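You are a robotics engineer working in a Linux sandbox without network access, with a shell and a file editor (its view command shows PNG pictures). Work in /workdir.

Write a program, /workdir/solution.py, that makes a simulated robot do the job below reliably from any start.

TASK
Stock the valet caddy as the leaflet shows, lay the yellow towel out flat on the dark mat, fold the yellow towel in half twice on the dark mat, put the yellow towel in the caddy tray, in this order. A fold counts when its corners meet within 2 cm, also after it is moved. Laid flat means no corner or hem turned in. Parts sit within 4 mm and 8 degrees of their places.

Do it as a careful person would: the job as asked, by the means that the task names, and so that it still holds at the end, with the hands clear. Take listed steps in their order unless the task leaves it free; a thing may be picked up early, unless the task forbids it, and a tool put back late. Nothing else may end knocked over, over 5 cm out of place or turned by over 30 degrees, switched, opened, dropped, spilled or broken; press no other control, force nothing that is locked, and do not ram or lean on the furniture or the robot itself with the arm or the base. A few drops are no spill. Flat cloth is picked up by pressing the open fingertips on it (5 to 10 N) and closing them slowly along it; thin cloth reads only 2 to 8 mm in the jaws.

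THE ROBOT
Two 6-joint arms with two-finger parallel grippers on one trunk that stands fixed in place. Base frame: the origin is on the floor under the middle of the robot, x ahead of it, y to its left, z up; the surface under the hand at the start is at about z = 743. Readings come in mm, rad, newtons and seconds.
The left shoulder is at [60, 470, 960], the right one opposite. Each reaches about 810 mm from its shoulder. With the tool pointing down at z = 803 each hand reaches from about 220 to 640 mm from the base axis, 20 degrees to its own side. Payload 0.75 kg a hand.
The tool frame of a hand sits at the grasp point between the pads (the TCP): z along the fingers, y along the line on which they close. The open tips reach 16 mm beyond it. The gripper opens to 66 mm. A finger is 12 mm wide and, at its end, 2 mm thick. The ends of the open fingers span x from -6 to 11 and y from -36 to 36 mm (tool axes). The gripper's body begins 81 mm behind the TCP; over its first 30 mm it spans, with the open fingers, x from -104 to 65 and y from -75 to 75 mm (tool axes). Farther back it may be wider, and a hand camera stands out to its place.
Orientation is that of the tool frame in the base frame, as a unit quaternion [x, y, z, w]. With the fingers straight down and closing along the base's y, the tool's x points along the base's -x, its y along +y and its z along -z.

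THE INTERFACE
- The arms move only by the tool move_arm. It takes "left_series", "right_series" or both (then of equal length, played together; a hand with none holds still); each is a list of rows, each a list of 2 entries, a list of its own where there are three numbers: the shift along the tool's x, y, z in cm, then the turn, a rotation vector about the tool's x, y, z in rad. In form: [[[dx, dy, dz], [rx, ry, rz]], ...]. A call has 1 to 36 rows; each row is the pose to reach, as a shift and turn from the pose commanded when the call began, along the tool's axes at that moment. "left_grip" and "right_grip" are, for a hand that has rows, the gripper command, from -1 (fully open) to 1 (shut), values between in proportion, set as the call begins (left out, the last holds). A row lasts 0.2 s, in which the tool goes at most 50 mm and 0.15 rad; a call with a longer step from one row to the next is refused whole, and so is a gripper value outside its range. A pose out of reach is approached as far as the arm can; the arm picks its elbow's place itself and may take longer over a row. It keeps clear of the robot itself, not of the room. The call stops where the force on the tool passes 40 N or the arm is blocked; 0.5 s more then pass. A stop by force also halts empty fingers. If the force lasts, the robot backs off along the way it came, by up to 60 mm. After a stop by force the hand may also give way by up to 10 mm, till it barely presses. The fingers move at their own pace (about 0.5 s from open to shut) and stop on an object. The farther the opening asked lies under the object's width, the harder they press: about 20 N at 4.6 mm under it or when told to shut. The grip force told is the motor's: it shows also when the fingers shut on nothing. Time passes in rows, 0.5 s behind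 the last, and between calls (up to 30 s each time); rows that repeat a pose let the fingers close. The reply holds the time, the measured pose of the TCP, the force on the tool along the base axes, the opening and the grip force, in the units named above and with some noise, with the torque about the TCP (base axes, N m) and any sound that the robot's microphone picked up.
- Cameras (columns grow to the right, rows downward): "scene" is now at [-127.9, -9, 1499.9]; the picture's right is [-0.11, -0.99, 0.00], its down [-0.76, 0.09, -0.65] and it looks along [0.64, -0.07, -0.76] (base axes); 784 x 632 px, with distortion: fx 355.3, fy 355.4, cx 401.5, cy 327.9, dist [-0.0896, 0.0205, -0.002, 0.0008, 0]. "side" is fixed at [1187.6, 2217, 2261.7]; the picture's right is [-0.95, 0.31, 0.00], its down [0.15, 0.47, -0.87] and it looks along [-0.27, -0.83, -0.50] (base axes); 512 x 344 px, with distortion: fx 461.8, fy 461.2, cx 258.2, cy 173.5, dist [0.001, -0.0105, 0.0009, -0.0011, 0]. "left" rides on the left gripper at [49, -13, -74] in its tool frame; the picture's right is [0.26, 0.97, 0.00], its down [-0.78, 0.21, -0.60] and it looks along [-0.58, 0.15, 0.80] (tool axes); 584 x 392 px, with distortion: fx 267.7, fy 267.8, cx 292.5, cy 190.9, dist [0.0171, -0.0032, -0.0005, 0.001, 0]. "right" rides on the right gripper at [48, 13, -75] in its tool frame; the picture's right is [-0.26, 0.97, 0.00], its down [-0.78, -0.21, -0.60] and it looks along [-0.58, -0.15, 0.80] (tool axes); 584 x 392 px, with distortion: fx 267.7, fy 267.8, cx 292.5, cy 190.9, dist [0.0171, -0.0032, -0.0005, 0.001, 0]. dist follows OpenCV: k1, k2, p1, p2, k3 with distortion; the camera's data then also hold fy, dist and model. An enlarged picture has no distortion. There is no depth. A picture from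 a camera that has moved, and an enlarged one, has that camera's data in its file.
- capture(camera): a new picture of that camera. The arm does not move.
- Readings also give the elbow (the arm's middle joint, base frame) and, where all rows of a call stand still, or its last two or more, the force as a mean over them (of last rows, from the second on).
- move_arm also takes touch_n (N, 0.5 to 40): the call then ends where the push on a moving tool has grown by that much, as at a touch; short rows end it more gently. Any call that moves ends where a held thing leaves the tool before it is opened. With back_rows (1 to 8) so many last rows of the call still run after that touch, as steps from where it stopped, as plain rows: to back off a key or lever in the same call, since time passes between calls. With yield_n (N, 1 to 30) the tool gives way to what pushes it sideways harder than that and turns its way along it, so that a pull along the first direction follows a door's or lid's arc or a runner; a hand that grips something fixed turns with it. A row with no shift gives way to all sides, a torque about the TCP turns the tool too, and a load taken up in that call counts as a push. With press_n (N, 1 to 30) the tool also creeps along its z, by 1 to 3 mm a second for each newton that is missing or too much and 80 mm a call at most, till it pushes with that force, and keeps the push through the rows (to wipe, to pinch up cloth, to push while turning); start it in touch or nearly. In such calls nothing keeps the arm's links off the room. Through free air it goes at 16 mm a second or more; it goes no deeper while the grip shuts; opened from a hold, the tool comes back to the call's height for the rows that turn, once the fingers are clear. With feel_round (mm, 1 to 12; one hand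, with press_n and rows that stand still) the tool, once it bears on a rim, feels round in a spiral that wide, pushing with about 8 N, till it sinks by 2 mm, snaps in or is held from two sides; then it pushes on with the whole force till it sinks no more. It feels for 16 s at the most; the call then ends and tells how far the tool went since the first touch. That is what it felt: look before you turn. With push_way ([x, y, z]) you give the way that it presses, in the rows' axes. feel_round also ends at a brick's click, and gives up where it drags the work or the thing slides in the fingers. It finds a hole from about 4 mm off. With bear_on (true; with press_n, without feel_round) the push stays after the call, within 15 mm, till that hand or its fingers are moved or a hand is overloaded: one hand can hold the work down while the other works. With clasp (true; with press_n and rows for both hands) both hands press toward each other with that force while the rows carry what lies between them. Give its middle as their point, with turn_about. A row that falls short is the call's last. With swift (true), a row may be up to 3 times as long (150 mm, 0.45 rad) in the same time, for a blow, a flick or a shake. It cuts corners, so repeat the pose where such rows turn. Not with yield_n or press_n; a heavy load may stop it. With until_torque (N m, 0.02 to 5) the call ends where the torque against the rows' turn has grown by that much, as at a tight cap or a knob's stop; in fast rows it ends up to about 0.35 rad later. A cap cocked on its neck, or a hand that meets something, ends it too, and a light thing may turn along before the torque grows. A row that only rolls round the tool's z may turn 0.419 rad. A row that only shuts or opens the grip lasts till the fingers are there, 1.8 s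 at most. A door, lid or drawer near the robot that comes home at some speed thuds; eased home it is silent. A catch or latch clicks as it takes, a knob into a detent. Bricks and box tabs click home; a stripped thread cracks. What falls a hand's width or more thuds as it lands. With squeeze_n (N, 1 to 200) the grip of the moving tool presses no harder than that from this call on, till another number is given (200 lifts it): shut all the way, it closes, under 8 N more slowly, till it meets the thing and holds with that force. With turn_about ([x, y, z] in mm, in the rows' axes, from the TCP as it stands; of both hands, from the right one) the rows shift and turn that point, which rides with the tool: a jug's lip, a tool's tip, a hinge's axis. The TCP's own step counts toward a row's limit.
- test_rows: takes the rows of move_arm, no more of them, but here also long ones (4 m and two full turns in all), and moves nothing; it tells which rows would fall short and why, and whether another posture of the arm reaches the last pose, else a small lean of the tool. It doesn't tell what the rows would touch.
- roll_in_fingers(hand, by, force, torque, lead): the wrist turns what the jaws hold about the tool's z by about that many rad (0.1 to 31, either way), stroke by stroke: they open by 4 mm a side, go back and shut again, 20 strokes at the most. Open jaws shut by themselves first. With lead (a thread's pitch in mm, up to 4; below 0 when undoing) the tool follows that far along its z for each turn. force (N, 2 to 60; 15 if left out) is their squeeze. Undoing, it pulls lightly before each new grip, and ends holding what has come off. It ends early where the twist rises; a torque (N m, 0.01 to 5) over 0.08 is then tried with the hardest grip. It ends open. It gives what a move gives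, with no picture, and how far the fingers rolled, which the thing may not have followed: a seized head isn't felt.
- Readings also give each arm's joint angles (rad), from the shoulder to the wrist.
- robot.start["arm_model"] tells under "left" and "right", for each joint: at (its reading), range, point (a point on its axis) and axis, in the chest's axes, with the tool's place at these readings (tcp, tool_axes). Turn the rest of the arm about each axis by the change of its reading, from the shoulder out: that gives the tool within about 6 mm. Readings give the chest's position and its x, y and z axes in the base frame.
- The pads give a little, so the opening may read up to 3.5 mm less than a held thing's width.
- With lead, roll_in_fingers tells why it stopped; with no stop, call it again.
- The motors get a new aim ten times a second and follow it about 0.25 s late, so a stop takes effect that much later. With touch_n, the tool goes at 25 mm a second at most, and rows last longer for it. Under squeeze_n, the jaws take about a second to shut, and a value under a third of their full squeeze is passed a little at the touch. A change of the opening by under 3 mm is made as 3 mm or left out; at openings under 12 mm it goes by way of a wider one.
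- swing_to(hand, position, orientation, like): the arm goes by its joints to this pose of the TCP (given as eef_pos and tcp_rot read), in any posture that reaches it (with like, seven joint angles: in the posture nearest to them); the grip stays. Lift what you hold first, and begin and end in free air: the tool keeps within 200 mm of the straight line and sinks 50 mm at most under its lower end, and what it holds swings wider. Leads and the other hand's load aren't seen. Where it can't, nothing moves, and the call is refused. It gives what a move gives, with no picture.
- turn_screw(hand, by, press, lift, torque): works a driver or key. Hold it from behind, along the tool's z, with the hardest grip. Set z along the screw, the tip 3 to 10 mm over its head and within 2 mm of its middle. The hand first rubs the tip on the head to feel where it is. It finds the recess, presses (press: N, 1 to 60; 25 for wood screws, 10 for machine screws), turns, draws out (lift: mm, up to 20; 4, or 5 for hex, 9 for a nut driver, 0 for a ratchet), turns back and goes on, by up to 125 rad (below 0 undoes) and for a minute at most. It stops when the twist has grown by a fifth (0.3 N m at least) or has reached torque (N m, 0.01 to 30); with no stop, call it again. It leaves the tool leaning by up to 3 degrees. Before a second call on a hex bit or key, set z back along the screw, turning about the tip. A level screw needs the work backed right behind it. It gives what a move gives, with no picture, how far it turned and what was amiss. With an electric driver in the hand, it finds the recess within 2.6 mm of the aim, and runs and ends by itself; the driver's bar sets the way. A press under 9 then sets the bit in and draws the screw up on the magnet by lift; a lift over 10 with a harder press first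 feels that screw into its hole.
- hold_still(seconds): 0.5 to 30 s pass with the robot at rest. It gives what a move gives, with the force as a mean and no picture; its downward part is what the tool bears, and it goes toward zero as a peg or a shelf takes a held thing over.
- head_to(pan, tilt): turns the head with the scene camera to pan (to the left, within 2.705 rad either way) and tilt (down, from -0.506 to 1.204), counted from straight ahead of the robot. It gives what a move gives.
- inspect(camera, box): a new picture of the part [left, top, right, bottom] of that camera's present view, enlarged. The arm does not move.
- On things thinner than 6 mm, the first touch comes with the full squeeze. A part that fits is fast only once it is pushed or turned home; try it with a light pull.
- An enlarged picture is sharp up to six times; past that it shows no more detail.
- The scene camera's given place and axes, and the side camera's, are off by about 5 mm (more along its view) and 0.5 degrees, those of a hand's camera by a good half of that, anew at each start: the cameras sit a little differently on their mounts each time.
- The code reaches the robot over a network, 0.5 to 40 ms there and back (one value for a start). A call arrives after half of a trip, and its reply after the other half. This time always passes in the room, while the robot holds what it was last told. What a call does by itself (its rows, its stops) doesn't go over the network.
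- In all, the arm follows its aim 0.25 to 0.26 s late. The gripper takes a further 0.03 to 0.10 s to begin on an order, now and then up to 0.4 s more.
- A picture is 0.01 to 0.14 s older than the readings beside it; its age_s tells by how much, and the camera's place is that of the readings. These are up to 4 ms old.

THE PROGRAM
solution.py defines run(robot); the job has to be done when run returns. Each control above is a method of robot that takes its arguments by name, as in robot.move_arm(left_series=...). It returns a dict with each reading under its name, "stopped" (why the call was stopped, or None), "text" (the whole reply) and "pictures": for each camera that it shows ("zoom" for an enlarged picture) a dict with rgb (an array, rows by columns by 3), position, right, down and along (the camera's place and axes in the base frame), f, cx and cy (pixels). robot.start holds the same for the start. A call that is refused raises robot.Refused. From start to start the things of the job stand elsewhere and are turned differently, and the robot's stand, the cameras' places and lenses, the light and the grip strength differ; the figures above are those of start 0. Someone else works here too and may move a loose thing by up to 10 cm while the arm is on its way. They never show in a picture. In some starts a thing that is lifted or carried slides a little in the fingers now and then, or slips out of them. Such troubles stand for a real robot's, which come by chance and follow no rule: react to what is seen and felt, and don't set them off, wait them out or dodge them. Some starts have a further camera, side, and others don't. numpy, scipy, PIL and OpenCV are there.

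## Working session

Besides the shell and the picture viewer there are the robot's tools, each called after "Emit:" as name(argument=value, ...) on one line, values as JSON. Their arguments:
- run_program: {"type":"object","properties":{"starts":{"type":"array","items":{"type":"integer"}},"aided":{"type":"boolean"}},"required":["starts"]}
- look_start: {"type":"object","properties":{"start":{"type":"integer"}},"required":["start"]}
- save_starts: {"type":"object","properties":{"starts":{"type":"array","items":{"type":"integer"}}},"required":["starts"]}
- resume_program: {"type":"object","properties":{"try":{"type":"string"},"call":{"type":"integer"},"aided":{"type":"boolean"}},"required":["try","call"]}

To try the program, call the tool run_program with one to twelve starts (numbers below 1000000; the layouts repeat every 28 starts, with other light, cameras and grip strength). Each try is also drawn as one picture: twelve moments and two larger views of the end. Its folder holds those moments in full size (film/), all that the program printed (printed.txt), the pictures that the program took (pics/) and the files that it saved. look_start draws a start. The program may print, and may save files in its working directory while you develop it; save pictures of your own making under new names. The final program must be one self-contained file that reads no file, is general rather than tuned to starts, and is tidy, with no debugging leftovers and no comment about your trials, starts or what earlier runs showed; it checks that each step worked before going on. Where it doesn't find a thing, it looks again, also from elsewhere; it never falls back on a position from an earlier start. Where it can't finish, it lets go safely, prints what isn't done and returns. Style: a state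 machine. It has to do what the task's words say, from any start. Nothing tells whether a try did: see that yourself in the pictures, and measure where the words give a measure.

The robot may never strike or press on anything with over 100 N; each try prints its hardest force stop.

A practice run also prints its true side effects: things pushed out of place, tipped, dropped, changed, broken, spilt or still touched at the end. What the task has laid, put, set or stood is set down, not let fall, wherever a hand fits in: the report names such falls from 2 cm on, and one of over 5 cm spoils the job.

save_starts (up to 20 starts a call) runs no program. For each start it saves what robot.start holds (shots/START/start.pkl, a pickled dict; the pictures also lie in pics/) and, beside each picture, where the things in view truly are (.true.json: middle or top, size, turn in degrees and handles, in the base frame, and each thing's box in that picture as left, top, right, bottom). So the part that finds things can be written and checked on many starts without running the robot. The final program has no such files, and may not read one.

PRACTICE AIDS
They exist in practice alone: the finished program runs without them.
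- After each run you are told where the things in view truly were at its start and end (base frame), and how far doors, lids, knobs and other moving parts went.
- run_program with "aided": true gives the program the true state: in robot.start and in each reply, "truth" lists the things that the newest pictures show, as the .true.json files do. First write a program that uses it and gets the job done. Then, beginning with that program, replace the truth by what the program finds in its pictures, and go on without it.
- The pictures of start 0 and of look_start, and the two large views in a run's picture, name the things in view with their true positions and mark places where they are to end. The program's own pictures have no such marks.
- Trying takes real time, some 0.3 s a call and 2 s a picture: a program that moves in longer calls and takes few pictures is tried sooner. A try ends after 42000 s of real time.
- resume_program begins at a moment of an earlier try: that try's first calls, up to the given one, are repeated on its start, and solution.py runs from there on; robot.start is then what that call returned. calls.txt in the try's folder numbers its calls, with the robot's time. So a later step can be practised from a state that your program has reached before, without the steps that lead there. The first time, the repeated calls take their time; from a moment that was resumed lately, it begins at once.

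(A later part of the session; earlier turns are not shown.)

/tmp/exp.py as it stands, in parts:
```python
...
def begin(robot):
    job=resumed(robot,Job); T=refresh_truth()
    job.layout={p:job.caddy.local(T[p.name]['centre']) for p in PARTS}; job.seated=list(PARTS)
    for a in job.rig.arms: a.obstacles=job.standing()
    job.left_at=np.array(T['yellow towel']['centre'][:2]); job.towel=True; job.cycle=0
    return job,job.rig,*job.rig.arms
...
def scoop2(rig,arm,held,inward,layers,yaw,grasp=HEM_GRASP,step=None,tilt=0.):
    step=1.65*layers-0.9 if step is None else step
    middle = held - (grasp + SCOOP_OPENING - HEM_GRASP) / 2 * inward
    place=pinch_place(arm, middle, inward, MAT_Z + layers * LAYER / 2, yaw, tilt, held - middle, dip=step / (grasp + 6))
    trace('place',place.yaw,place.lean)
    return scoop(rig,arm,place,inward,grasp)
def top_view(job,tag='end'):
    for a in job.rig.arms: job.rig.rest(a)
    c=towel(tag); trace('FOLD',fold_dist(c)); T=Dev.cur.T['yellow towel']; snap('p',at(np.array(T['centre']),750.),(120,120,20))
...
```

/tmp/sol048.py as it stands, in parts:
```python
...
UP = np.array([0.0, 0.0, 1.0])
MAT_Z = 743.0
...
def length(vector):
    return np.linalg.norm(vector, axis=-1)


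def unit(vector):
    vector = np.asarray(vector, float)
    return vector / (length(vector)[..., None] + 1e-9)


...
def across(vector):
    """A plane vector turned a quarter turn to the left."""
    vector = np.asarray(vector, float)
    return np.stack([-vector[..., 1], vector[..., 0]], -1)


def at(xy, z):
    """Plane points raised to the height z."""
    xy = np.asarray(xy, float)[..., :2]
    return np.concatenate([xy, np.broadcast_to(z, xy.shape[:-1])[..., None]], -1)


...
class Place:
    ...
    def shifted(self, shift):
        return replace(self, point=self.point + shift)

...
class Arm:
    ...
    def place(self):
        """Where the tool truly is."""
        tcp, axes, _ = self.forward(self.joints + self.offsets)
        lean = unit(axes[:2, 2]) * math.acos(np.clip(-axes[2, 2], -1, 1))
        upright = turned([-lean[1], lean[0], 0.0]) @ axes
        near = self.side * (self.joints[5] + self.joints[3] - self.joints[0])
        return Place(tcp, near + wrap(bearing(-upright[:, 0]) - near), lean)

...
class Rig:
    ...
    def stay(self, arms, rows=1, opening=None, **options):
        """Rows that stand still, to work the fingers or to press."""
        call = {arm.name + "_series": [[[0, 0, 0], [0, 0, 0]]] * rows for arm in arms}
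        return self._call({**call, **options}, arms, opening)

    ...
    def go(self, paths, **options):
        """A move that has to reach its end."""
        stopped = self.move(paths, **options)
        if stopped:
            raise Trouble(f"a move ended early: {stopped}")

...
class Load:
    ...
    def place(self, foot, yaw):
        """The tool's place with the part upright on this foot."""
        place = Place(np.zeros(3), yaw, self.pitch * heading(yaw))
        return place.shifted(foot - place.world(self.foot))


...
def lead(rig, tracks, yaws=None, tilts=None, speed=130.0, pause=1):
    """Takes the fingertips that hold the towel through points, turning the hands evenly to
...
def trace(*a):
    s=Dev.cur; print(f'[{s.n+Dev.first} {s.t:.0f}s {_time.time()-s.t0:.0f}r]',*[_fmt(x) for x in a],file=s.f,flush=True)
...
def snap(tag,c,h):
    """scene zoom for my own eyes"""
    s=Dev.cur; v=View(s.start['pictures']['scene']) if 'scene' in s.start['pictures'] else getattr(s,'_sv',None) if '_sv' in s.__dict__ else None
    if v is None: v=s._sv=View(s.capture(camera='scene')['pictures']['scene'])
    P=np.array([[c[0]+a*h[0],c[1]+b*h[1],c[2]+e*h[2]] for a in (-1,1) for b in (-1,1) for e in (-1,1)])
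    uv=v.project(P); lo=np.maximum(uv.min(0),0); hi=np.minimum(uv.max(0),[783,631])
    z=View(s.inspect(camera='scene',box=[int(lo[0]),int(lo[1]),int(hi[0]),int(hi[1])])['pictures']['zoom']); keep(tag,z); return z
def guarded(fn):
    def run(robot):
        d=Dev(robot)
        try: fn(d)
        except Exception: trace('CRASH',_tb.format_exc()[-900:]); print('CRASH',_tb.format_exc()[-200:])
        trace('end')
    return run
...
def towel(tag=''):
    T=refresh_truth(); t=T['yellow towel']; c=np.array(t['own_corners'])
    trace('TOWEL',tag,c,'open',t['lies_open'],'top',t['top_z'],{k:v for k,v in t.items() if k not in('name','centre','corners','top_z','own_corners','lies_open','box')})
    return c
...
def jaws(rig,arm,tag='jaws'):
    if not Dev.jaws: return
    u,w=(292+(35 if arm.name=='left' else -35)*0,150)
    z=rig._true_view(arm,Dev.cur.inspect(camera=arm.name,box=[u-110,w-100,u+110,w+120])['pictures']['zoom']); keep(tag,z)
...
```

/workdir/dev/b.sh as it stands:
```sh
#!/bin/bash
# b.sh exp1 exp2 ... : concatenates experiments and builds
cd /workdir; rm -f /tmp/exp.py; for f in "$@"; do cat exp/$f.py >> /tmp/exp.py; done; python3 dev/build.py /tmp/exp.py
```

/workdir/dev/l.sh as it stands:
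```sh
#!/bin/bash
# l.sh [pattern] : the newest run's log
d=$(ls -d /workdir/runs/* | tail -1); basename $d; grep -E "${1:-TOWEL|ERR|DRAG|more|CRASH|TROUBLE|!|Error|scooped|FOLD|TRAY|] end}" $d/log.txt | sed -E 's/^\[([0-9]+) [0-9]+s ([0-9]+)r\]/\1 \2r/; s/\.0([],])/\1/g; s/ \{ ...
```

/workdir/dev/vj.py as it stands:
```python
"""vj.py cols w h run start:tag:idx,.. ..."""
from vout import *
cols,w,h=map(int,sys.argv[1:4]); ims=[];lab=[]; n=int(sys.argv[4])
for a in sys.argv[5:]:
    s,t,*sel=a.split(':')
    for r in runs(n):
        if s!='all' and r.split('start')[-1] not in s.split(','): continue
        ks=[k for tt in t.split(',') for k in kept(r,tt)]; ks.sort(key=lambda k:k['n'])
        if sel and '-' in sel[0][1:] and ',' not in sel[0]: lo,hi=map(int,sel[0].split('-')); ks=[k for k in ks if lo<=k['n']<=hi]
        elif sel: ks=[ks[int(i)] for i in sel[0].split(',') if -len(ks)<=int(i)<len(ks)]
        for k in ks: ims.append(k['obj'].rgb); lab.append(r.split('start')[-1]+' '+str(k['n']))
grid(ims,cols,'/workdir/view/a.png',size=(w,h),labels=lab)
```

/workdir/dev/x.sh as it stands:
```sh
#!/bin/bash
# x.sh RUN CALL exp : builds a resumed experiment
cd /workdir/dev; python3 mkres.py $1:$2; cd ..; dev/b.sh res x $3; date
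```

Emit:
resume_program(try="052_start25", call=776, aided=true)

```text
start 25: the program ran to its end; ended at 1264 s after 29 calls; force stops 0; side effects: none; picture: runs/053_start25/film.png
truly, at the start (base frame, mm): valet caddy middle [513.0, -365.0, 760.0], turned -12.0 degrees; glass cleaner bottle middle [269.0, 479.0, 800.0], turned -76.0 degrees; wax bottle middle [342.0, 296.0, 800.0], turned -97.0 degrees; wheel cleaner bottle middle [330.0, 376.0, 800.0], turned -14.0 degrees; touch-up paint stick middle [415.0, 500.0, 782.0], turned -47.0 degrees; lacquer stick middle [256.0, 340.0, 782.0], turned -54.0 degrees; door seal stick middle [331.0, 453.0, 782.0], turned 34.0 degrees; lock oil stick middle [273.0, 421.0, 782.0], turned -161.0 degrees; yellow towel middle [552.0, 447.0, 755.0], its own corners [[557.0, 467.0, 741.0], [617.0, 397.0, 741.0], [540.0, 395.0, 753.0], [470.0, 579.0, 741.0]], 29% lying open; dark mat top [435.0, 40.0, 743.0], turned -90.0 degrees; caddy tray top [501.0, -423.0, 744.0], turned -12.0 degrees
truly, at the end (base frame, mm): valet caddy middle [513.0, -365.0, 760.0], turned -12.0 degrees; glass cleaner bottle middle [471.0, -227.0, 808.0], turned -130.0 degrees; wax bottle middle [539.0, -241.0, 808.0], turned 67.0 degrees; wheel cleaner bottle middle [606.0, -255.0, 808.0], turned -84.0 degrees; touch-up paint stick middle [452.0, -284.0, 790.0], turned -146.0 degrees; lacquer stick middle [502.0, -293.0, 790.0], turned 38.0 degrees; door seal stick middle [552.0, -303.0, 790.0], turned -10.0 degrees; lock oil stick middle [602.0, -313.0, 790.0], turned 176.0 degrees; yellow towel middle [378.0, -41.0, 747.0], its own corners [[309.0, -124.0, 755.0], [315.0, -86.0, 744.0], [302.0, -101.0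, 748.0], [305.0, -131.0, 751.0]], 27% lying open; dark mat top [435.0, 40.0, 743.0], turned -90.0 degrees; caddy tray top [501.0, -423.0, 744.0], turned -12.0 degrees
```

```bash
cd /workdir; dev/l.sh; cd dev; python3 vj.py 5 320 300 053 25:jaws,p
```

```text
053_start25
780 2r TOWEL begin [[307,210,744],[315,-86,744],[301,-97,750],[305,208,744]] open 0.49 top 759.00
790 35r   scooped [376.3,181.9] [-2.46,-0.25] 5.40
792 47r TOWEL apex [[340,92,860],[315,-86,744],[301,-97,751],[328,90,864]] open 0.29 top 877.00
796 58r TOWEL 135 [[330,0,813],[315,-86,744],[302,-98,751],[315,0,829]] open 0.26 top 847.00
799 72r TOWEL placed [[322,-53,753],[314,-86,744],[302,-101,750],[311,-54,760]] open 0.23 top 781.00
804 85r TOWEL end [[309,-124,755],[315,-86,744],[302,-101,748],[305,-131,751]] open 0.27 top 758.00
804 85r FOLD [40,25,9,20,47,30]
805 85r end
```

View /workdir/view/a.png

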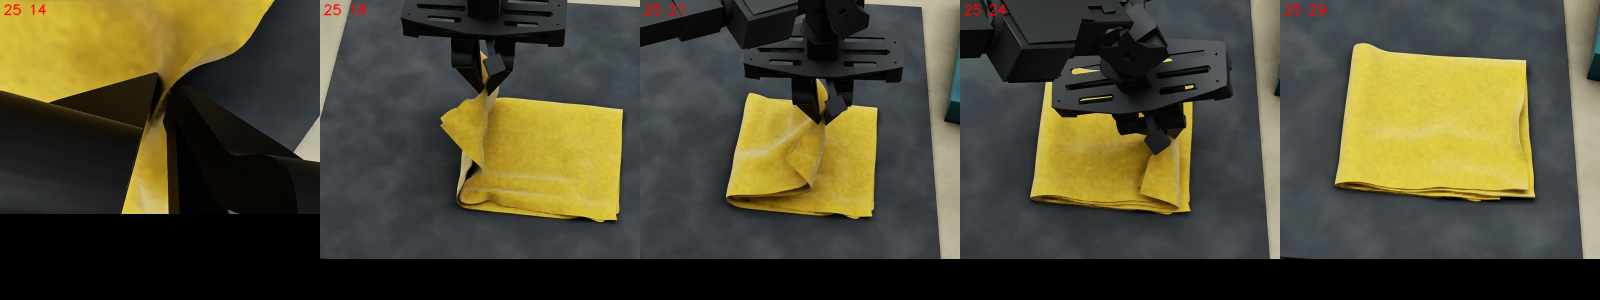

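```bash
cd /workdir; cat > exp/x2.py <<'E'
INSET=66.
def main(robot):
    job,rig,L,R=begin(robot); arm=L
    c=towel('begin'); A=c[3,:2]; B=np.array([305.,-103]); inward=unit(B-A); side=across(inward)
    held=scoop2(rig,arm,A+26*inward+INSET*side,inward,2,0.)
    goal=B-26*inward+INSET*side; mid=(held+goal)/2; r=length(goal-held)/2
    def see(t): towel(t); snap('p',at(mid,765.)-[0,90,0],(100,100,25))
    pts=[at(mid-r*math.cos(t)*inward,MAT_Z+10+0.85*r*math.sin(t)) for t in np.linspace(0,math.pi,9)[1:]]
    lead(rig,{arm:pts},speed=110,pause=2); trace('ERR tip',arm.place.tip-at(goal,0.),arm.place.lean); see('placed'); jaws(rig,arm)
    rig.stay([arm],3,opening=16.); see('opened'); jaws(rig,arm)
    rig.go({arm:arm.place.shifted(55*UP)},speed=60); see('up'); jaws(rig,arm)
    top_view(job)
run=guarded(main)
E
dev/x.sh 052_start25 776 x2
```

```text
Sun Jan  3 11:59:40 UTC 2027
```

Emit:
resume_program(try="052_start25", call=776, aided=true)

```text
start 25: the program ran to its end; ended at 1261 s after 29 calls; force stops 0; side effects: none; picture: runs/054_start25/film.png
truly, at the start (base frame, mm): valet caddy middle [513.0, -365.0, 760.0], turned -12.0 degrees; glass cleaner bottle middle [269.0, 479.0, 800.0], turned -76.0 degrees; wax bottle middle [342.0, 296.0, 800.0], turned -97.0 degrees; wheel cleaner bottle middle [330.0, 376.0, 800.0], turned -14.0 degrees; touch-up paint stick middle [415.0, 500.0, 782.0], turned -47.0 degrees; lacquer stick middle [256.0, 340.0, 782.0], turned -54.0 degrees; door seal stick middle [331.0, 453.0, 782.0], turned 34.0 degrees; lock oil stick middle [273.0, 421.0, 782.0], turned -161.0 degrees; yellow towel middle [552.0, 447.0, 755.0], its own corners [[557.0, 467.0, 741.0], [617.0, 397.0, 741.0],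 [540.0, 395.0, 753.0], [470.0, 579.0, 741.0]], 29% lying open; dark mat top [435.0, 40.0, 743.0], turned -90.0 degrees; caddy tray top [501.0, -423.0, 744.0], turned -12.0 degrees
truly, at the end (base frame, mm): valet caddy middle [513.0, -365.0, 760.0], turned -12.0 degrees; glass cleaner bottle middle [471.0, -227.0, 808.0], turned -130.0 degrees; wax bottle middle [539.0, -241.0, 808.0], turned 67.0 degrees; wheel cleaner bottle middle [606.0, -255.0, 808.0], turned -84.0 degrees; touch-up paint stick middle [452.0, -284.0, 790.0], turned -146.0 degrees; lacquer stick middle [502.0, -293.0, 790.0], turned 38.0 degrees; door seal stick middle [552.0, -303.0, 790.0], turned -10.0 degrees; lock oil stick middle [602.0, -313.0, 790.0], turned 176.0 degrees; yellow towel middle [377.0, -29.0, 748.0], its own corners [[314.0, -99.0, 766.0], [315.0, -86.0, 744.0], [302.0, -101.0, 748.0], [306.0, -107.0, 764.0]], 26% lying open; dark mat top [435.0, 40.0, 743.0], turned -90.0 degrees; caddy tray top [501.0, -423.0, 744.0], turned -12.0 degrees
```

```bash
cd /workdir; dev/l.sh; cd dev; python3 vj.py 4 400 300 054 25:jaws,p
```

```text
054_start25
780 2r TOWEL begin [[307,210,744],[315,-86,744],[301,-97,750],[305,208,744]] open 0.49 top 759.00
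789 33r   scooped [369.6,182.5] [-1.33,-1.41] 4.10
790 60r ERR tip [1.9,1.9,750.4] [0.18,-0.3]
791 61r TOWEL placed [[331,-49,755],[315,-86,744],[302,-101,750],[326,-46,773]] open 0.24 top 782.00
796 71r TOWEL opened [[327,-62,776],[315,-86,744],[303,-101,750],[321,-90,787]] open 0.25 top 787.00
800 78r TOWEL up [[314,-99,766],[315,-86,744],[302,-101,748],[306,-107,764]] open 0.26 top 766.00
804 84r TOWEL end [[314,-99,766],[315,-86,744],[302,-101,748],[306,-107,764]] open 0.26 top 766.00
804 84r FOLD [26,22,11,20,30,18]
805 84r end
```

View /workdir/view/a.png

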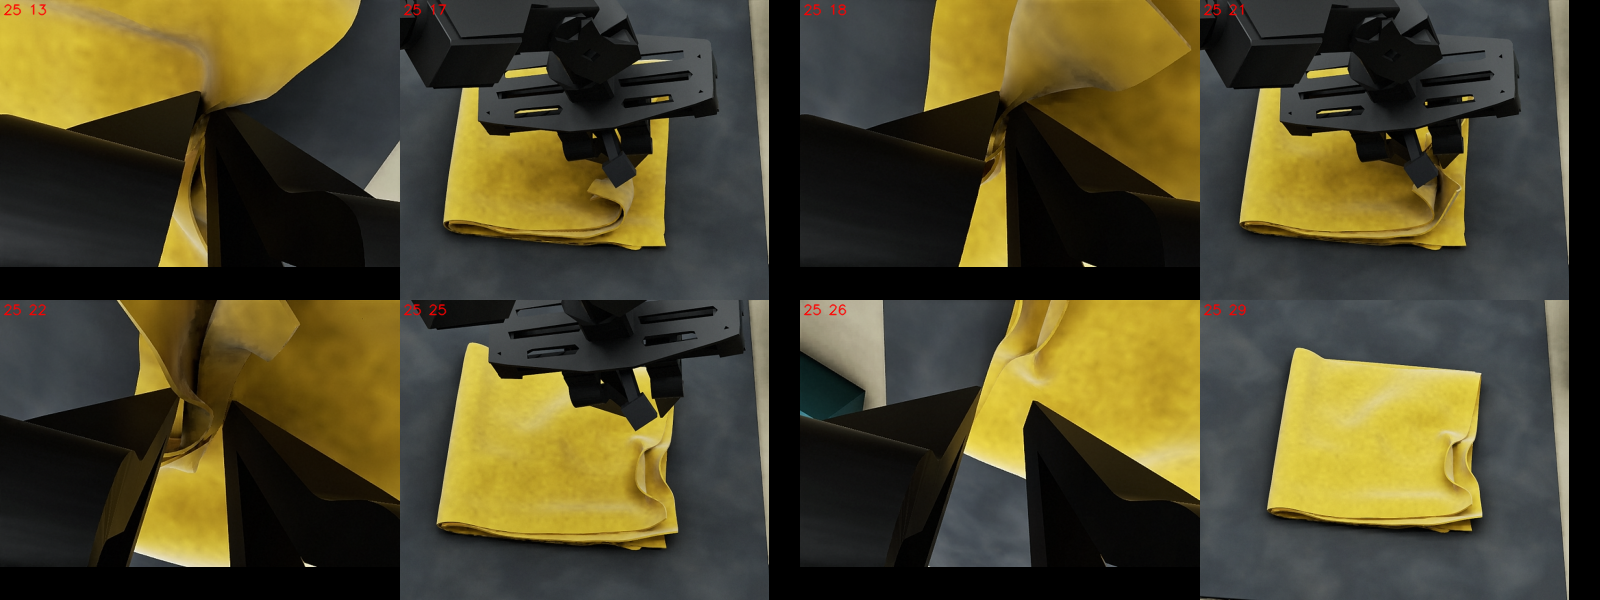

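```bash
cd /workdir; ls; wc -l src/*.py; cat src/00_head.py src/10_geometry.py src/20_arm.py
```

```text
dev
exp
pics
runs
shots
solution.py
src
src_044
src_046
src_047
src_048
start0
view
    32 src/00_head.py
   179 src/10_geometry.py
   333 src/20_arm.py
   140 src/30_calibration.py
   293 src/40_kit.py
   238 src/50_handling.py
   244 src/60_towel.py
   220 src/70_cloth.py
   226 src/80_stock.py
   415 src/90_towel_job.py
  2320 total
"""Stocks the valet caddy, then spreads, folds and stows the yellow towel."""
import copy
import itertools
import math
import re
from collections import Counter
from contextlib import suppress
from dataclasses import dataclass, field, replace
from enum import Enum, auto

import cv2
import numpy as np
from scipy import ndimage
from scipy.optimize import least_squares, linear_sum_assignment
from scipy.spatial.transform import Rotation

# Lengths are in mm and angles in rad, in the robot's base frame unless noted.
UP = np.array([0.0, 0.0, 1.0])
MAT_Z = 743.0
BENCH_Z = 740.0
MAT_HALF = np.array([200.0, 210.0])
WORK_AREA = np.array([[-235.0, -480.0], [200.0, 548.0]])    # the bench, from the mat's middle
DECK_X, DECK_Z = 170.0, 835.0       # front edge and top of the robot's own deck
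TIP = 16.0                          # the fingertips reach this far beyond the TCP
FULL_OPENING = 66.0
TRAVEL_Z = 1010.0                   # a held bottle clears the standing ones


class Trouble(Exception):
    """A step did not work out; the state machine decides what to do about it."""


# ---------------------------------------------------------------- geometry

def turned(vector):
    """The rotation matrix of a rotation vector."""
    return cv2.Rodrigues(np.asarray(vector, float))[0]


def turn_of(matrix):
    """The rotation vector of a rotation matrix."""
    return Rotation.from_matrix(matrix).as_rotvec()


def length(vector):
    return np.linalg.norm(vector, axis=-1)


def unit(vector):
    vector = np.asarray(vector, float)
    return vector / (length(vector)[..., None] + 1e-9)


def wrap(angle):
    return (angle + math.pi) % (2 * math.pi) - math.pi


def bearing(vector):
    return math.atan2(vector[1], vector[0])


def heading(angle):
    return np.stack([np.cos(angle), np.sin(angle)], -1)


def across(vector):
    """A plane vector turned a quarter turn to the left."""
    vector = np.asarray(vector, float)
    return np.stack([-vector[..., 1], vector[..., 0]], -1)


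def at(xy, z):
    """Plane points raised to the height z."""
    xy = np.asarray(xy, float)[..., :2]
    return np.concatenate([xy, np.broadcast_to(z, xy.shape[:-1])[..., None]], -1)


@dataclass
class Frame:
    """A position and heading on the bench."""
    origin: np.ndarray
    yaw: float

    def world(self, local):
        local = np.asarray(local, float)
        x = heading(self.yaw)
        return self.origin + local[..., :1] * x + local[..., 1:2] * across(x)

    def local(self, world):
        x = heading(self.yaw)
        offset = np.asarray(world, float)[..., :2] - self.origin
        return np.stack([offset @ x, offset @ across(x)], -1)


@dataclass
class Place:
    """A tool pose: the TCP, the heading the hand camera looks in when the fingers point
    down, and the lean of the fingers from the vertical (direction times angle)."""
    point: np.ndarray
    yaw: float
    lean: np.ndarray = field(default_factory=lambda: np.zeros(2))

    @property
    def axes(self):
        tilt = turned([self.lean[1], -self.lean[0], 0.0])
        return tilt @ turned(self.yaw * UP) @ np.diag([-1.0, 1.0, -1.0])

    @property
    def tip(self):
        return self.point + TIP * self.axes[:, 2]

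    def world(self, local):
        return self.point + np.asarray(local, float) @ self.axes.T

    def local(self, world):
        return (np.asarray(world, float) - self.point) @ self.axes

    def shifted(self, shift):
        return replace(self, point=self.point + shift)

    def at_height(self, z):
        return replace(self, point=at(self.point, z))

    def with_tip(self, tip):
        return self.shifted(tip - self.tip)

    def toward(self, other, share):
        return Place(self.point + share * (other.point - self.point),
                     self.yaw + share * (other.yaw - self.yaw),
                     self.lean + share * (other.lean - self.lean))


class View:
    """A picture with the place and lens of the camera that took it."""

    def __init__(self, picture):
        self.rgb = np.ascontiguousarray(picture["rgb"])
        self.origin = np.array(picture["position"], float)
        u, _, v = np.linalg.svd(np.array([picture["right"], picture["down"], picture["along"]]))
        self.axes = (u @ v).T
        self.lens = np.array([[picture["f"], 0, picture["cx"]],
                              [0, picture.get("fy", picture["f"]), picture["cy"]], [0, 0, 1.0]])
        self.distortion = np.array(picture.get("dist", np.zeros(5)), float)
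        self.size = np.array(self.rgb.shape[1::-1])
        self.free = np.ones(self.rgb.shape[:2], bool)       # not hidden by the fingers

    def project(self, points):
        local = (np.asarray(points, float) - self.origin) @ self.axes
        depth = np.maximum(local[..., 2], 1e-3)
        x, y = local[..., 0] / depth, local[..., 1] / depth
        square = np.minimum(x * x + y * y, 4.0)
        k1, k2, p1, p2, k3 = self.distortion
        gain = 1 + square * (k1 + square * (k2 + square * k3))
        x, y = np.clip(x, -9, 9), np.clip(y, -9, 9)
        u = x * gain + 2 * p1 * x * y + p2 * (square + 2 * x * x)
        v = y * gain + 2 * p2 * x * y + p1 * (square + 2 * y * y)
        return np.stack([u, v], -1) * self.lens.diagonal()[:2] + self.lens[:2, 2]

    def sight(self, pixels):
        """The directions of pixels in the camera's own axes."""
        pixels = np.asarray(pixels, float)
        flat = cv2.undistortPoints(pixels.reshape(-1, 1, 2), self.lens, self.distortion)
        return at(flat.reshape(pixels.shape), 1.0)

    def on_level(self, pixels, z):
        rays = self.sight(pixels) @ self.axes.T
        return self.origin + rays * ((z - self.origin[2]) / np.minimum(rays[..., 2:], -1e-3))

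    def sample(self, image, points, outside=0.0):
        return pick(image, self.project(points), outside)

    def behind(self, bodies):
        """A copy in which convex bodies, each given by points, hide a part of the picture."""
        hidden = np.zeros(self.free.shape, np.uint8)
        for points in bodies:
            pixels = self.project(points).clip(-5000, 5000).round().astype(np.int32)
            cv2.fillConvexPoly(hidden, cv2.convexHull(pixels), 1)
        view = copy.copy(self)
        view.free = self.free & ~grown(hidden, 0.02 * self.lens[0, 0])
        return view

    def sees(self, points):
        return self.sample(self.free.astype(np.float32), points) > 0.99


def pick(image, pixels, outside=0.0):
    """The values of an image at fractional pixels."""
    image = np.asarray(image, np.float32)
    flat = np.asarray(pixels, np.float32).reshape(-1, 2)
    count = len(flat)
    grid = np.resize(flat, (count // 1024 + 1, 1024, 2)) if count else np.zeros((1, 1, 2), np.float32)
    values = cv2.remap(image, grid, None, cv2.INTER_LINEAR, borderValue=(outside,) * 4)
    return values.reshape(-1, *image.shape[2:])[:count].reshape(pixels.shape[:-1] + image.shape[2:])


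def blurred(image, sigma):
    return cv2.GaussianBlur(np.asarray(image, np.float32), (0, 0), sigma)


def disc(radius):
    return cv2.getStructuringElement(cv2.MORPH_ELLIPSE, (2 * int(radius) + 1,) * 2)


def grown(mask, radius):
    return cv2.dilate(mask.astype(np.uint8), disc(radius)) > 0


def shrunk(mask, radius):
    return cv2.erode(mask.astype(np.uint8), disc(radius)) > 0


# ---------------------------------------------------------------- the arms

class Arm:
    """One arm's kinematics, with its calibrated joint offsets and its joints' friction."""

    JOINTS = [0, 1, 3, 4, 5, 6]
    LAG_RISING = np.array([3.0, 10.0, 8.0, 3.0, 2.0, 4.0]) / 1000
    LAG_FALLING = np.array([-3.0, -25.0, -6.0, -3.0, -9.0, -4.0]) / 1000
    LOWEST = np.array([-2.0, -1.2, 0.55, -1.5, 0.2, -2.9])
    HIGHEST = np.array([2.0, 1.05, 2.7, 1.5, 2.1, 2.9])

    def __init__(self, name, start):
        model, chest = start["arm_model"][name], np.array(start["chest position"])
        self.name = name
        self.side = 1.0 if name == "left" else -1.0
        self.home = np.array(model["at"])[self.JOINTS]
        self.home_axes = unit(np.array(model["axis"])[self.JOINTS])
        self.home_points = np.array(model["point"])[self.JOINTS] + chest
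        self.home_tcp = np.array(model["tcp"]) + chest
        self.home_tool = Rotation.from_matrix(np.array(model["tool_axes"]).T).as_matrix()
        self.shoulder = self.home_points[1]
        self.offsets = np.zeros(6)      # true joint angles less the readings
        self.mount = np.zeros(6)        # the camera's shift and turn on its mount
        self.lag = np.zeros(6)          # commanded joint angles less the readings
        self.gains = np.ones(3)         # the camera's white balance
        self.load = None                # the part that the fingers hold
        self.obstacles = []             # the parts that stand by while it handles the towel
        self.read(start)
        self.eye_point = self.eye(View(start["pictures"][name]))[0]

    def read(self, reply):
        rough = np.array(reply[self.name + "_joint angles"])[self.JOINTS]
        self.told_point = np.array(reply[self.name + "_eef_pos"])
        self.told_axes = Rotation.from_quat(reply[self.name + "_tcp_rot"]).as_matrix()
        self.joints = self.refine(self.told_point, self.told_axes, rough)[0]
        self.width = reply[self.name + "_width"]
        self.force = np.array(reply[self.name + "_contact_force"])

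    def forward(self, joints):
        """The TCP, the tool's axes and the Jacobian at these joint angles."""
        turn, shift = np.eye(3), np.zeros(3)
        axes, points = [], []
        for axis, point, angle in zip(self.home_axes, self.home_points, joints - self.home):
            axes.append(turn @ axis)
            points.append(turn @ point + shift)
            turn = turn @ turned(axis * angle)
            shift = points[-1] - turn @ point
        tcp = turn @ self.home_tcp + shift
        jacobian = np.hstack([np.cross(axes, tcp - np.array(points)), axes]).T
        return tcp, turn @ self.home_tool, jacobian

    def refine(self, point, axes, joints):
        for _ in range(20):
            tcp, tool, jacobian = self.forward(joints)
            error = np.r_[point - tcp, turn_of(axes @ tool.T)]
            if length(error[:3]) < 0.05 and length(error[3:]) < 2e-4:
                return joints, True
            step = np.linalg.lstsq(jacobian, error, rcond=None)[0]
            joints = joints + step * min(1.0, 0.5 / np.abs(step).max())
        return joints, False

    def azimuth(self, point):
        return bearing(point[:2] - self.shoulder[:2])

    def solve(self, place, slack=0.0):
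        """The joint readings that truly put the tool at a place; None if it is out of reach."""
        axes = place.axes
        wrist = place.point - length(self.home_tcp - self.home_points[4]) * axes[:, 2]
        if length(wrist - self.shoulder) > length(np.diff(self.home_points[[1, 2, 4]], axis=0)).sum():
            return None
        azimuth = self.azimuth(wrist)
        seed = np.array([-self.side * azimuth, 0.3, 1.3, 0.0, 1.2, self.side * (place.yaw - azimuth)])
        joints, found = self.refine(place.point, axes, seed)
        joints = joints - self.offsets
        within = np.all(joints > self.LOWEST - slack) and np.all(joints < self.HIGHEST + slack)
        return joints if found and within else None

    def reaches(self, *places):
        return all(self.solve(place) is not None for place in places)

    @property
    def place(self):
        """Where the tool truly is."""
        tcp, axes, _ = self.forward(self.joints + self.offsets)
        lean = unit(axes[:2, 2]) * math.acos(np.clip(-axes[2, 2], -1, 1))
        upright = turned([-lean[1], lean[0], 0.0]) @ axes
        near = self.side * (self.joints[5] + self.joints[3] - self.joints[0])
        return Place(tcp, near + wrap(bearing(-upright[:, 0]) - near), lean)

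    def lag_after(self, lag, step):
        """The friction's lag once the joints have been asked to turn by a step."""
        share = np.clip(np.abs(step) / 0.003, 0, 1)
        falling = self.LAG_FALLING.copy()
        falling[1] *= length(self.told_point[:2] - self.shoulder[:2]) / 330
        return lag + share * (np.where(step > 0, self.LAG_RISING, falling) - lag)

    def camera(self, joints, eye, offsets, mount):
        """The true origin and axes of the hand camera; eye is its told place on the tool."""
        tcp, axes, _ = self.forward(joints + offsets)
        return tcp + axes @ (eye[0] + mount[:3]), axes @ turned(mount[3:]) @ eye[1]

    def eye(self, view):
        return self.told_axes.T @ (view.origin - self.told_point), self.told_axes.T @ view.axes

    def finger_outlines(self):
        """For each finger, points in the tool's axes whose hull encloses it."""
        half = self.width / 2
        shape = np.array([[x, y, z] for z, xs, ys in FINGER_SECTIONS for x in xs for y in ys])
        return [(shape + [0, half, 0]) * [1, side, 1] for side in (1, -1)]

    def leaning(self, point, yaw=None, most=0.7, spare=12.0):
        """The most upright place, leaning away from the shoulder, that reaches a point."""
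        way = unit(point[:2] - self.shoulder[:2])
        for angle in np.arange(0.0, most + 0.01, 0.05):
            place = Place(np.array(point, float), bearing(way) if yaw is None else yaw, way * angle)
            if self.reaches(place.shifted(at(way * spare, spare))):
                return place
        raise Trouble(f"the {self.name} hand does not reach {np.round(point)}")

    def aimed(self, target, distance, yaw, lean):
        """The place from which the camera sees a target just beyond the open fingertips."""
        axes = Place(target, yaw, lean).axes
        return Place(target - axes @ (self.eye_point + distance * SIGHT_LINE), yaw, lean)

    def viewpoints(self, target, distance, lowest):
        """Places from which to look down on a target, the best first and each from another side."""
        azimuth, found = self.azimuth(target), []
        for roll in (0.0, 0.8, -0.8, 1.6, -1.6, 2.4, -2.4):
            for outward in np.arange(0.0, 0.9, 0.1):
                lean = outward * heading(azimuth) - 0.3 * heading(azimuth + roll)
                place = self.aimed(target, distance, azimuth + roll, lean)
                if place.point[2] > lowest and self.reaches(place, self.aimed(target, distance, azimuth + roll, 0.9 * lean)):
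                    found.append((outward + 0.05 * abs(place.yaw - self.place.yaw), place))
                    break
        return [place for _, place in sorted(found, key=lambda pair: pair[0])]

    def within_reach(self, place):
        """A place in free air, leaning further out or in if that is needed to reach it."""
        way = unit(place.point[:2] - self.shoulder[:2])
        for angle in sorted(0.05 * np.arange(-10, 29), key=lambda angle: abs(angle - 0.01)):
            leant = replace(place, lean=place.lean + way * angle)
            if self.reaches(leant, leant.shifted(at(way * 8, 0.0))):
                return leant
        raise Trouble(f"the {self.name} hand does not reach {np.round(place.point)}")


SIGHT_LINE = np.array([-0.32, 0.0, 0.947])      # in the tool's axes
# A finger's cross sections in the tool's axes: z, its extent in x, and in y beyond the pad.
FINGER_SECTIONS = [(17.0, (-5.0, 7.0), (0.0, 3.0)),
                   (-14.0, (-8.0, 15.0), (0.0, 14.0)),
                   (-36.0, (-11.0, 17.0), (0.0, 38.0)),
                   (-70.0, (-16.0, 15.0), (0.0, 36.0))]
# The gripper's body as boxes in the tool's axes: its rail, its motor, its stalk and the camera.
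BODY = np.array([[[-25.0, -75.0, -111.0], [42.0, 75.0, -81.0]],
                 [[-28.0, -40.0, -170.0], [28.0, 40.0, -111.0]],
                 [[-104.0, -25.0, -150.0], [-28.0, 25.0, -95.0]],
                 [[35.0, -25.0, -90.0], [65.0, 25.0, -62.0]]])
BODY_POINTS = np.array([point for box in BODY for point in itertools.product(*np.linspace(*box, 6).T)])


def hands_apart(first, second):
    """The gap between the bodies of two hands at their places."""
    points = np.vstack([a.local(b.world(BODY_POINTS)) for a, b in ((first, second), (second, first))])[:, None]
    return float(length(np.maximum(BODY[:, 0] - points, points - BODY[:, 1]).clip(0)).min())


class Rig:
    """The robot's controls in terms of true places."""

    def __init__(self, robot):
        self.robot = robot
        self.left, self.right = self.arms = [Arm(name, robot.start) for name in ("left", "right")]

    def other(self, arm):
        return self.right if arm is self.left else self.left

    def _read(self, reply):
        for arm in self.arms:
            arm.read(reply)
        return reply

    def wait(self, seconds):
        self._read(self.robot.hold_still(seconds=seconds))

    @staticmethod
    def _steps(paths, speed):
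        """The paths cut into rows, with the same number of rows for each arm."""
        steps = {arm: [] for arm in paths}
        starts = {arm: arm.place for arm in paths}
        for goals in zip(*paths.values()):
            goals = dict(zip(paths, goals))
            count = max(max(length(goal.point - starts[arm].point),
                            330 * length(turn_of(goal.axes @ starts[arm].axes.T)),
                            330 * abs(goal.yaw - starts[arm].yaw))
                        for arm, goal in goals.items()) / (0.2 * speed)
            count = max(1, math.ceil(count))
            for arm, goal in goals.items():
                steps[arm] += [starts[arm].toward(goal, (i + 1) / count) for i in range(count)]
            starts = goals
        return steps

    def _keep_apart(self, ways):
        now = {arm: arm.place for arm in self.arms}
        least = min(5.0, hands_apart(*now.values()) - 2)
        for places in zip(*ways.values()):
            if hands_apart(*{**now, **dict(zip(ways, places))}.values()) < least:
                raise Trouble("the hands would meet")

    def move(self, paths, speed=200.0, opening=None, pause=0, **options):
        """Takes each arm through its places (mm a second); returns why it stopped, or None."""
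        paths = {arm: path if isinstance(path, list) else [path] for arm, path in paths.items()}
        plans, ways = {}, self._steps(paths, speed)
        self._keep_apart(ways)
        for arm, steps in ways.items():
            plans[arm] = [arm.solve(step, slack=0.1) for step in steps + steps[-1:] * pause]
            if any(joints is None for joints in plans[arm]):
                raise Trouble(f"a way is out of the {arm.name} hand's reach")
        first, count = 0, len(next(iter(plans.values())))
        while first < count:
            call = dict(options)
            lags = {}
            for arm, plan in plans.items():
                call[arm.name + "_series"], lags[arm] = self._rows(arm, plan[first:first + 36])
            stopped = self._call(call, plans, opening)
            for arm, lag in lags.items():
                arm.lag = lag * (0.0 if stopped else 1.0)
            brushed = re.search(r"row (\d+).*left the tool", stopped or "")
            if stopped and (not brushed or any(arm.load for arm in plans)):
                return stopped
            first += max(1, int(brushed[1]) - 1) if brushed else 36     # cloth that slides off is no hindrance
        short = any(length(arm.place.point - path[-1].point) > 25 for arm, path in paths.items())
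        return "a hand fell short" if short else None

    @staticmethod
    def _rows(arm, plan):
        """Rows that lead the joints by their friction's lag, and the lag at their end."""
        origin, axes, _ = arm.forward(arm.joints + arm.lag)
        rows, lag, last = [], arm.lag, arm.joints
        shift, turn = np.zeros(3), np.eye(3)
        for joints in plan:
            lag, last = arm.lag_after(lag, joints - last), joints
            tcp, tool, _ = arm.forward(joints + lag)
            step, swing = axes.T @ (tcp - origin) - shift, turn_of(turn.T @ axes.T @ tool)
            share = 1 / max(1.0, length(step) / 49, length(swing) / 0.147)
            shift, turn = shift + share * step, turn @ turned(share * swing)
            rows.append([(shift / 10).tolist(), turn_of(turn).tolist()])
        return rows, lag

    def _call(self, call, arms, opening):
        if opening is not None:
            for arm in arms:
                call[arm.name + "_grip"] = float(np.clip(1 - 2 * opening / FULL_OPENING, -1, 1))
        try:
            return self._read(self.robot.move_arm(**call))["stopped"]
        except self.robot.Refused as refusal:
            raise Trouble(f"a move was refused: {refusal}") from None

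    def allows(self, arm, place):
        """Whether the robot lets a hand go straight to a place, which may be near its own deck."""
        origin, axes, _ = arm.forward(arm.joints + arm.lag)
        joints = arm.solve(place, slack=0.1)
        if joints is None:
            return False
        tcp, tool, _ = arm.forward(joints)
        row = [(axes.T @ (tcp - origin) / 10).tolist(), turn_of(axes.T @ tool).tolist()]
        return "fall short" not in self.robot.test_rows(**{arm.name + "_series": [row]})["text"]

    def stay(self, arms, rows=1, opening=None, **options):
        """Rows that stand still, to work the fingers or to press."""
        call = {arm.name + "_series": [[[0, 0, 0], [0, 0, 0]]] * rows for arm in arms}
        return self._call({**call, **options}, arms, opening)

    def press(self, shifts, force, rows, opening=None, **options):
        """Presses hands down while each slides by its shift in all but the last two rows."""
        call = {"press_n": force}
        for arm, shift in shifts.items():
            step = at(shift, 0.0) @ arm.told_axes / 10
            call[arm.name + "_series"] = [[(min(1.0, row / (rows - 2)) * step).tolist(), [0, 0, 0]]
                                          for row in range(1, rows + 1)]
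        call["push_way"] = unit(sum(-UP @ arm.told_axes for arm in shifts)).tolist()
        return self._call({**call, **options}, list(shifts), opening)

    def go(self, paths, **options):
        """A move that has to reach its end."""
        stopped = self.move(paths, **options)
        if stopped:
            raise Trouble(f"a move ended early: {stopped}")

    def settle(self, arm, goal, spot=np.zeros(3), within=1.0, tries=3):
        """Corrects sideways until a spot that rides with the tool stands where the goal has it."""
        for _ in range(tries):
            here = arm.place
            miss = (goal.world(spot) - here.world(spot))[:2]
            trace('  settle', miss, here.point[2] - goal.point[2], length(here.lean - goal.lean) * 1000)  # dev
            if length(miss) < within:
                return
            self.go({arm: here.shifted(at(0.8 * miss, -0.7))}, pause=3)

    def travel(self, arm, goal, height=TRAVEL_Z, **options):
        """Goes up, over and down to a place."""
        here = arm.place
        path = [goal]
        if goal.point[2] < height - 5:
            path.insert(0, arm.within_reach(goal.at_height(height)))
        if here.point[2] < height - 15:
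            path.insert(0, arm.within_reach(here.at_height(height)))
        self.go({arm: path}, **options)

    def rest(self, arm):
        """Draws a hand back to its own side, out of the other's way."""
        goal = Place(at(arm.shoulder[:2] + [270.0, 0.0], TRAVEL_Z + 40), 0.0)
        if length(arm.place.point - goal.point) > 60:
            self.travel(arm, goal)

    def _true_view(self, arm, picture):
        view = View(picture)
        view.rgb = cv2.transform(view.rgb, np.diag(arm.gains))
        view.joints, view.eye = arm.joints, arm.eye(view)
        view.origin, view.axes = arm.camera(arm.joints, view.eye, arm.offsets, arm.mount)
        return view.behind([arm.place.world(outline) for outline in arm.finger_outlines()])

    def look(self, arm):
        return self._true_view(arm, self.robot.capture(camera=arm.name)["pictures"][arm.name])

    def enlarge(self, arm, view, points, margin=0.0):
        """An enlarged picture of the part of a present view that holds the points."""
        pixels = view.project(points).reshape(-1, 2)
        low = np.clip(pixels.min(0) - margin, 0, view.size - 12)
        high = np.clip(pixels.max(0) + margin, low + 10, view.size - 1)
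        reply = self.robot.inspect(camera=arm.name, box=[int(v) for v in (*low, *high)])
        return self._true_view(arm, reply["pictures"]["zoom"])
```

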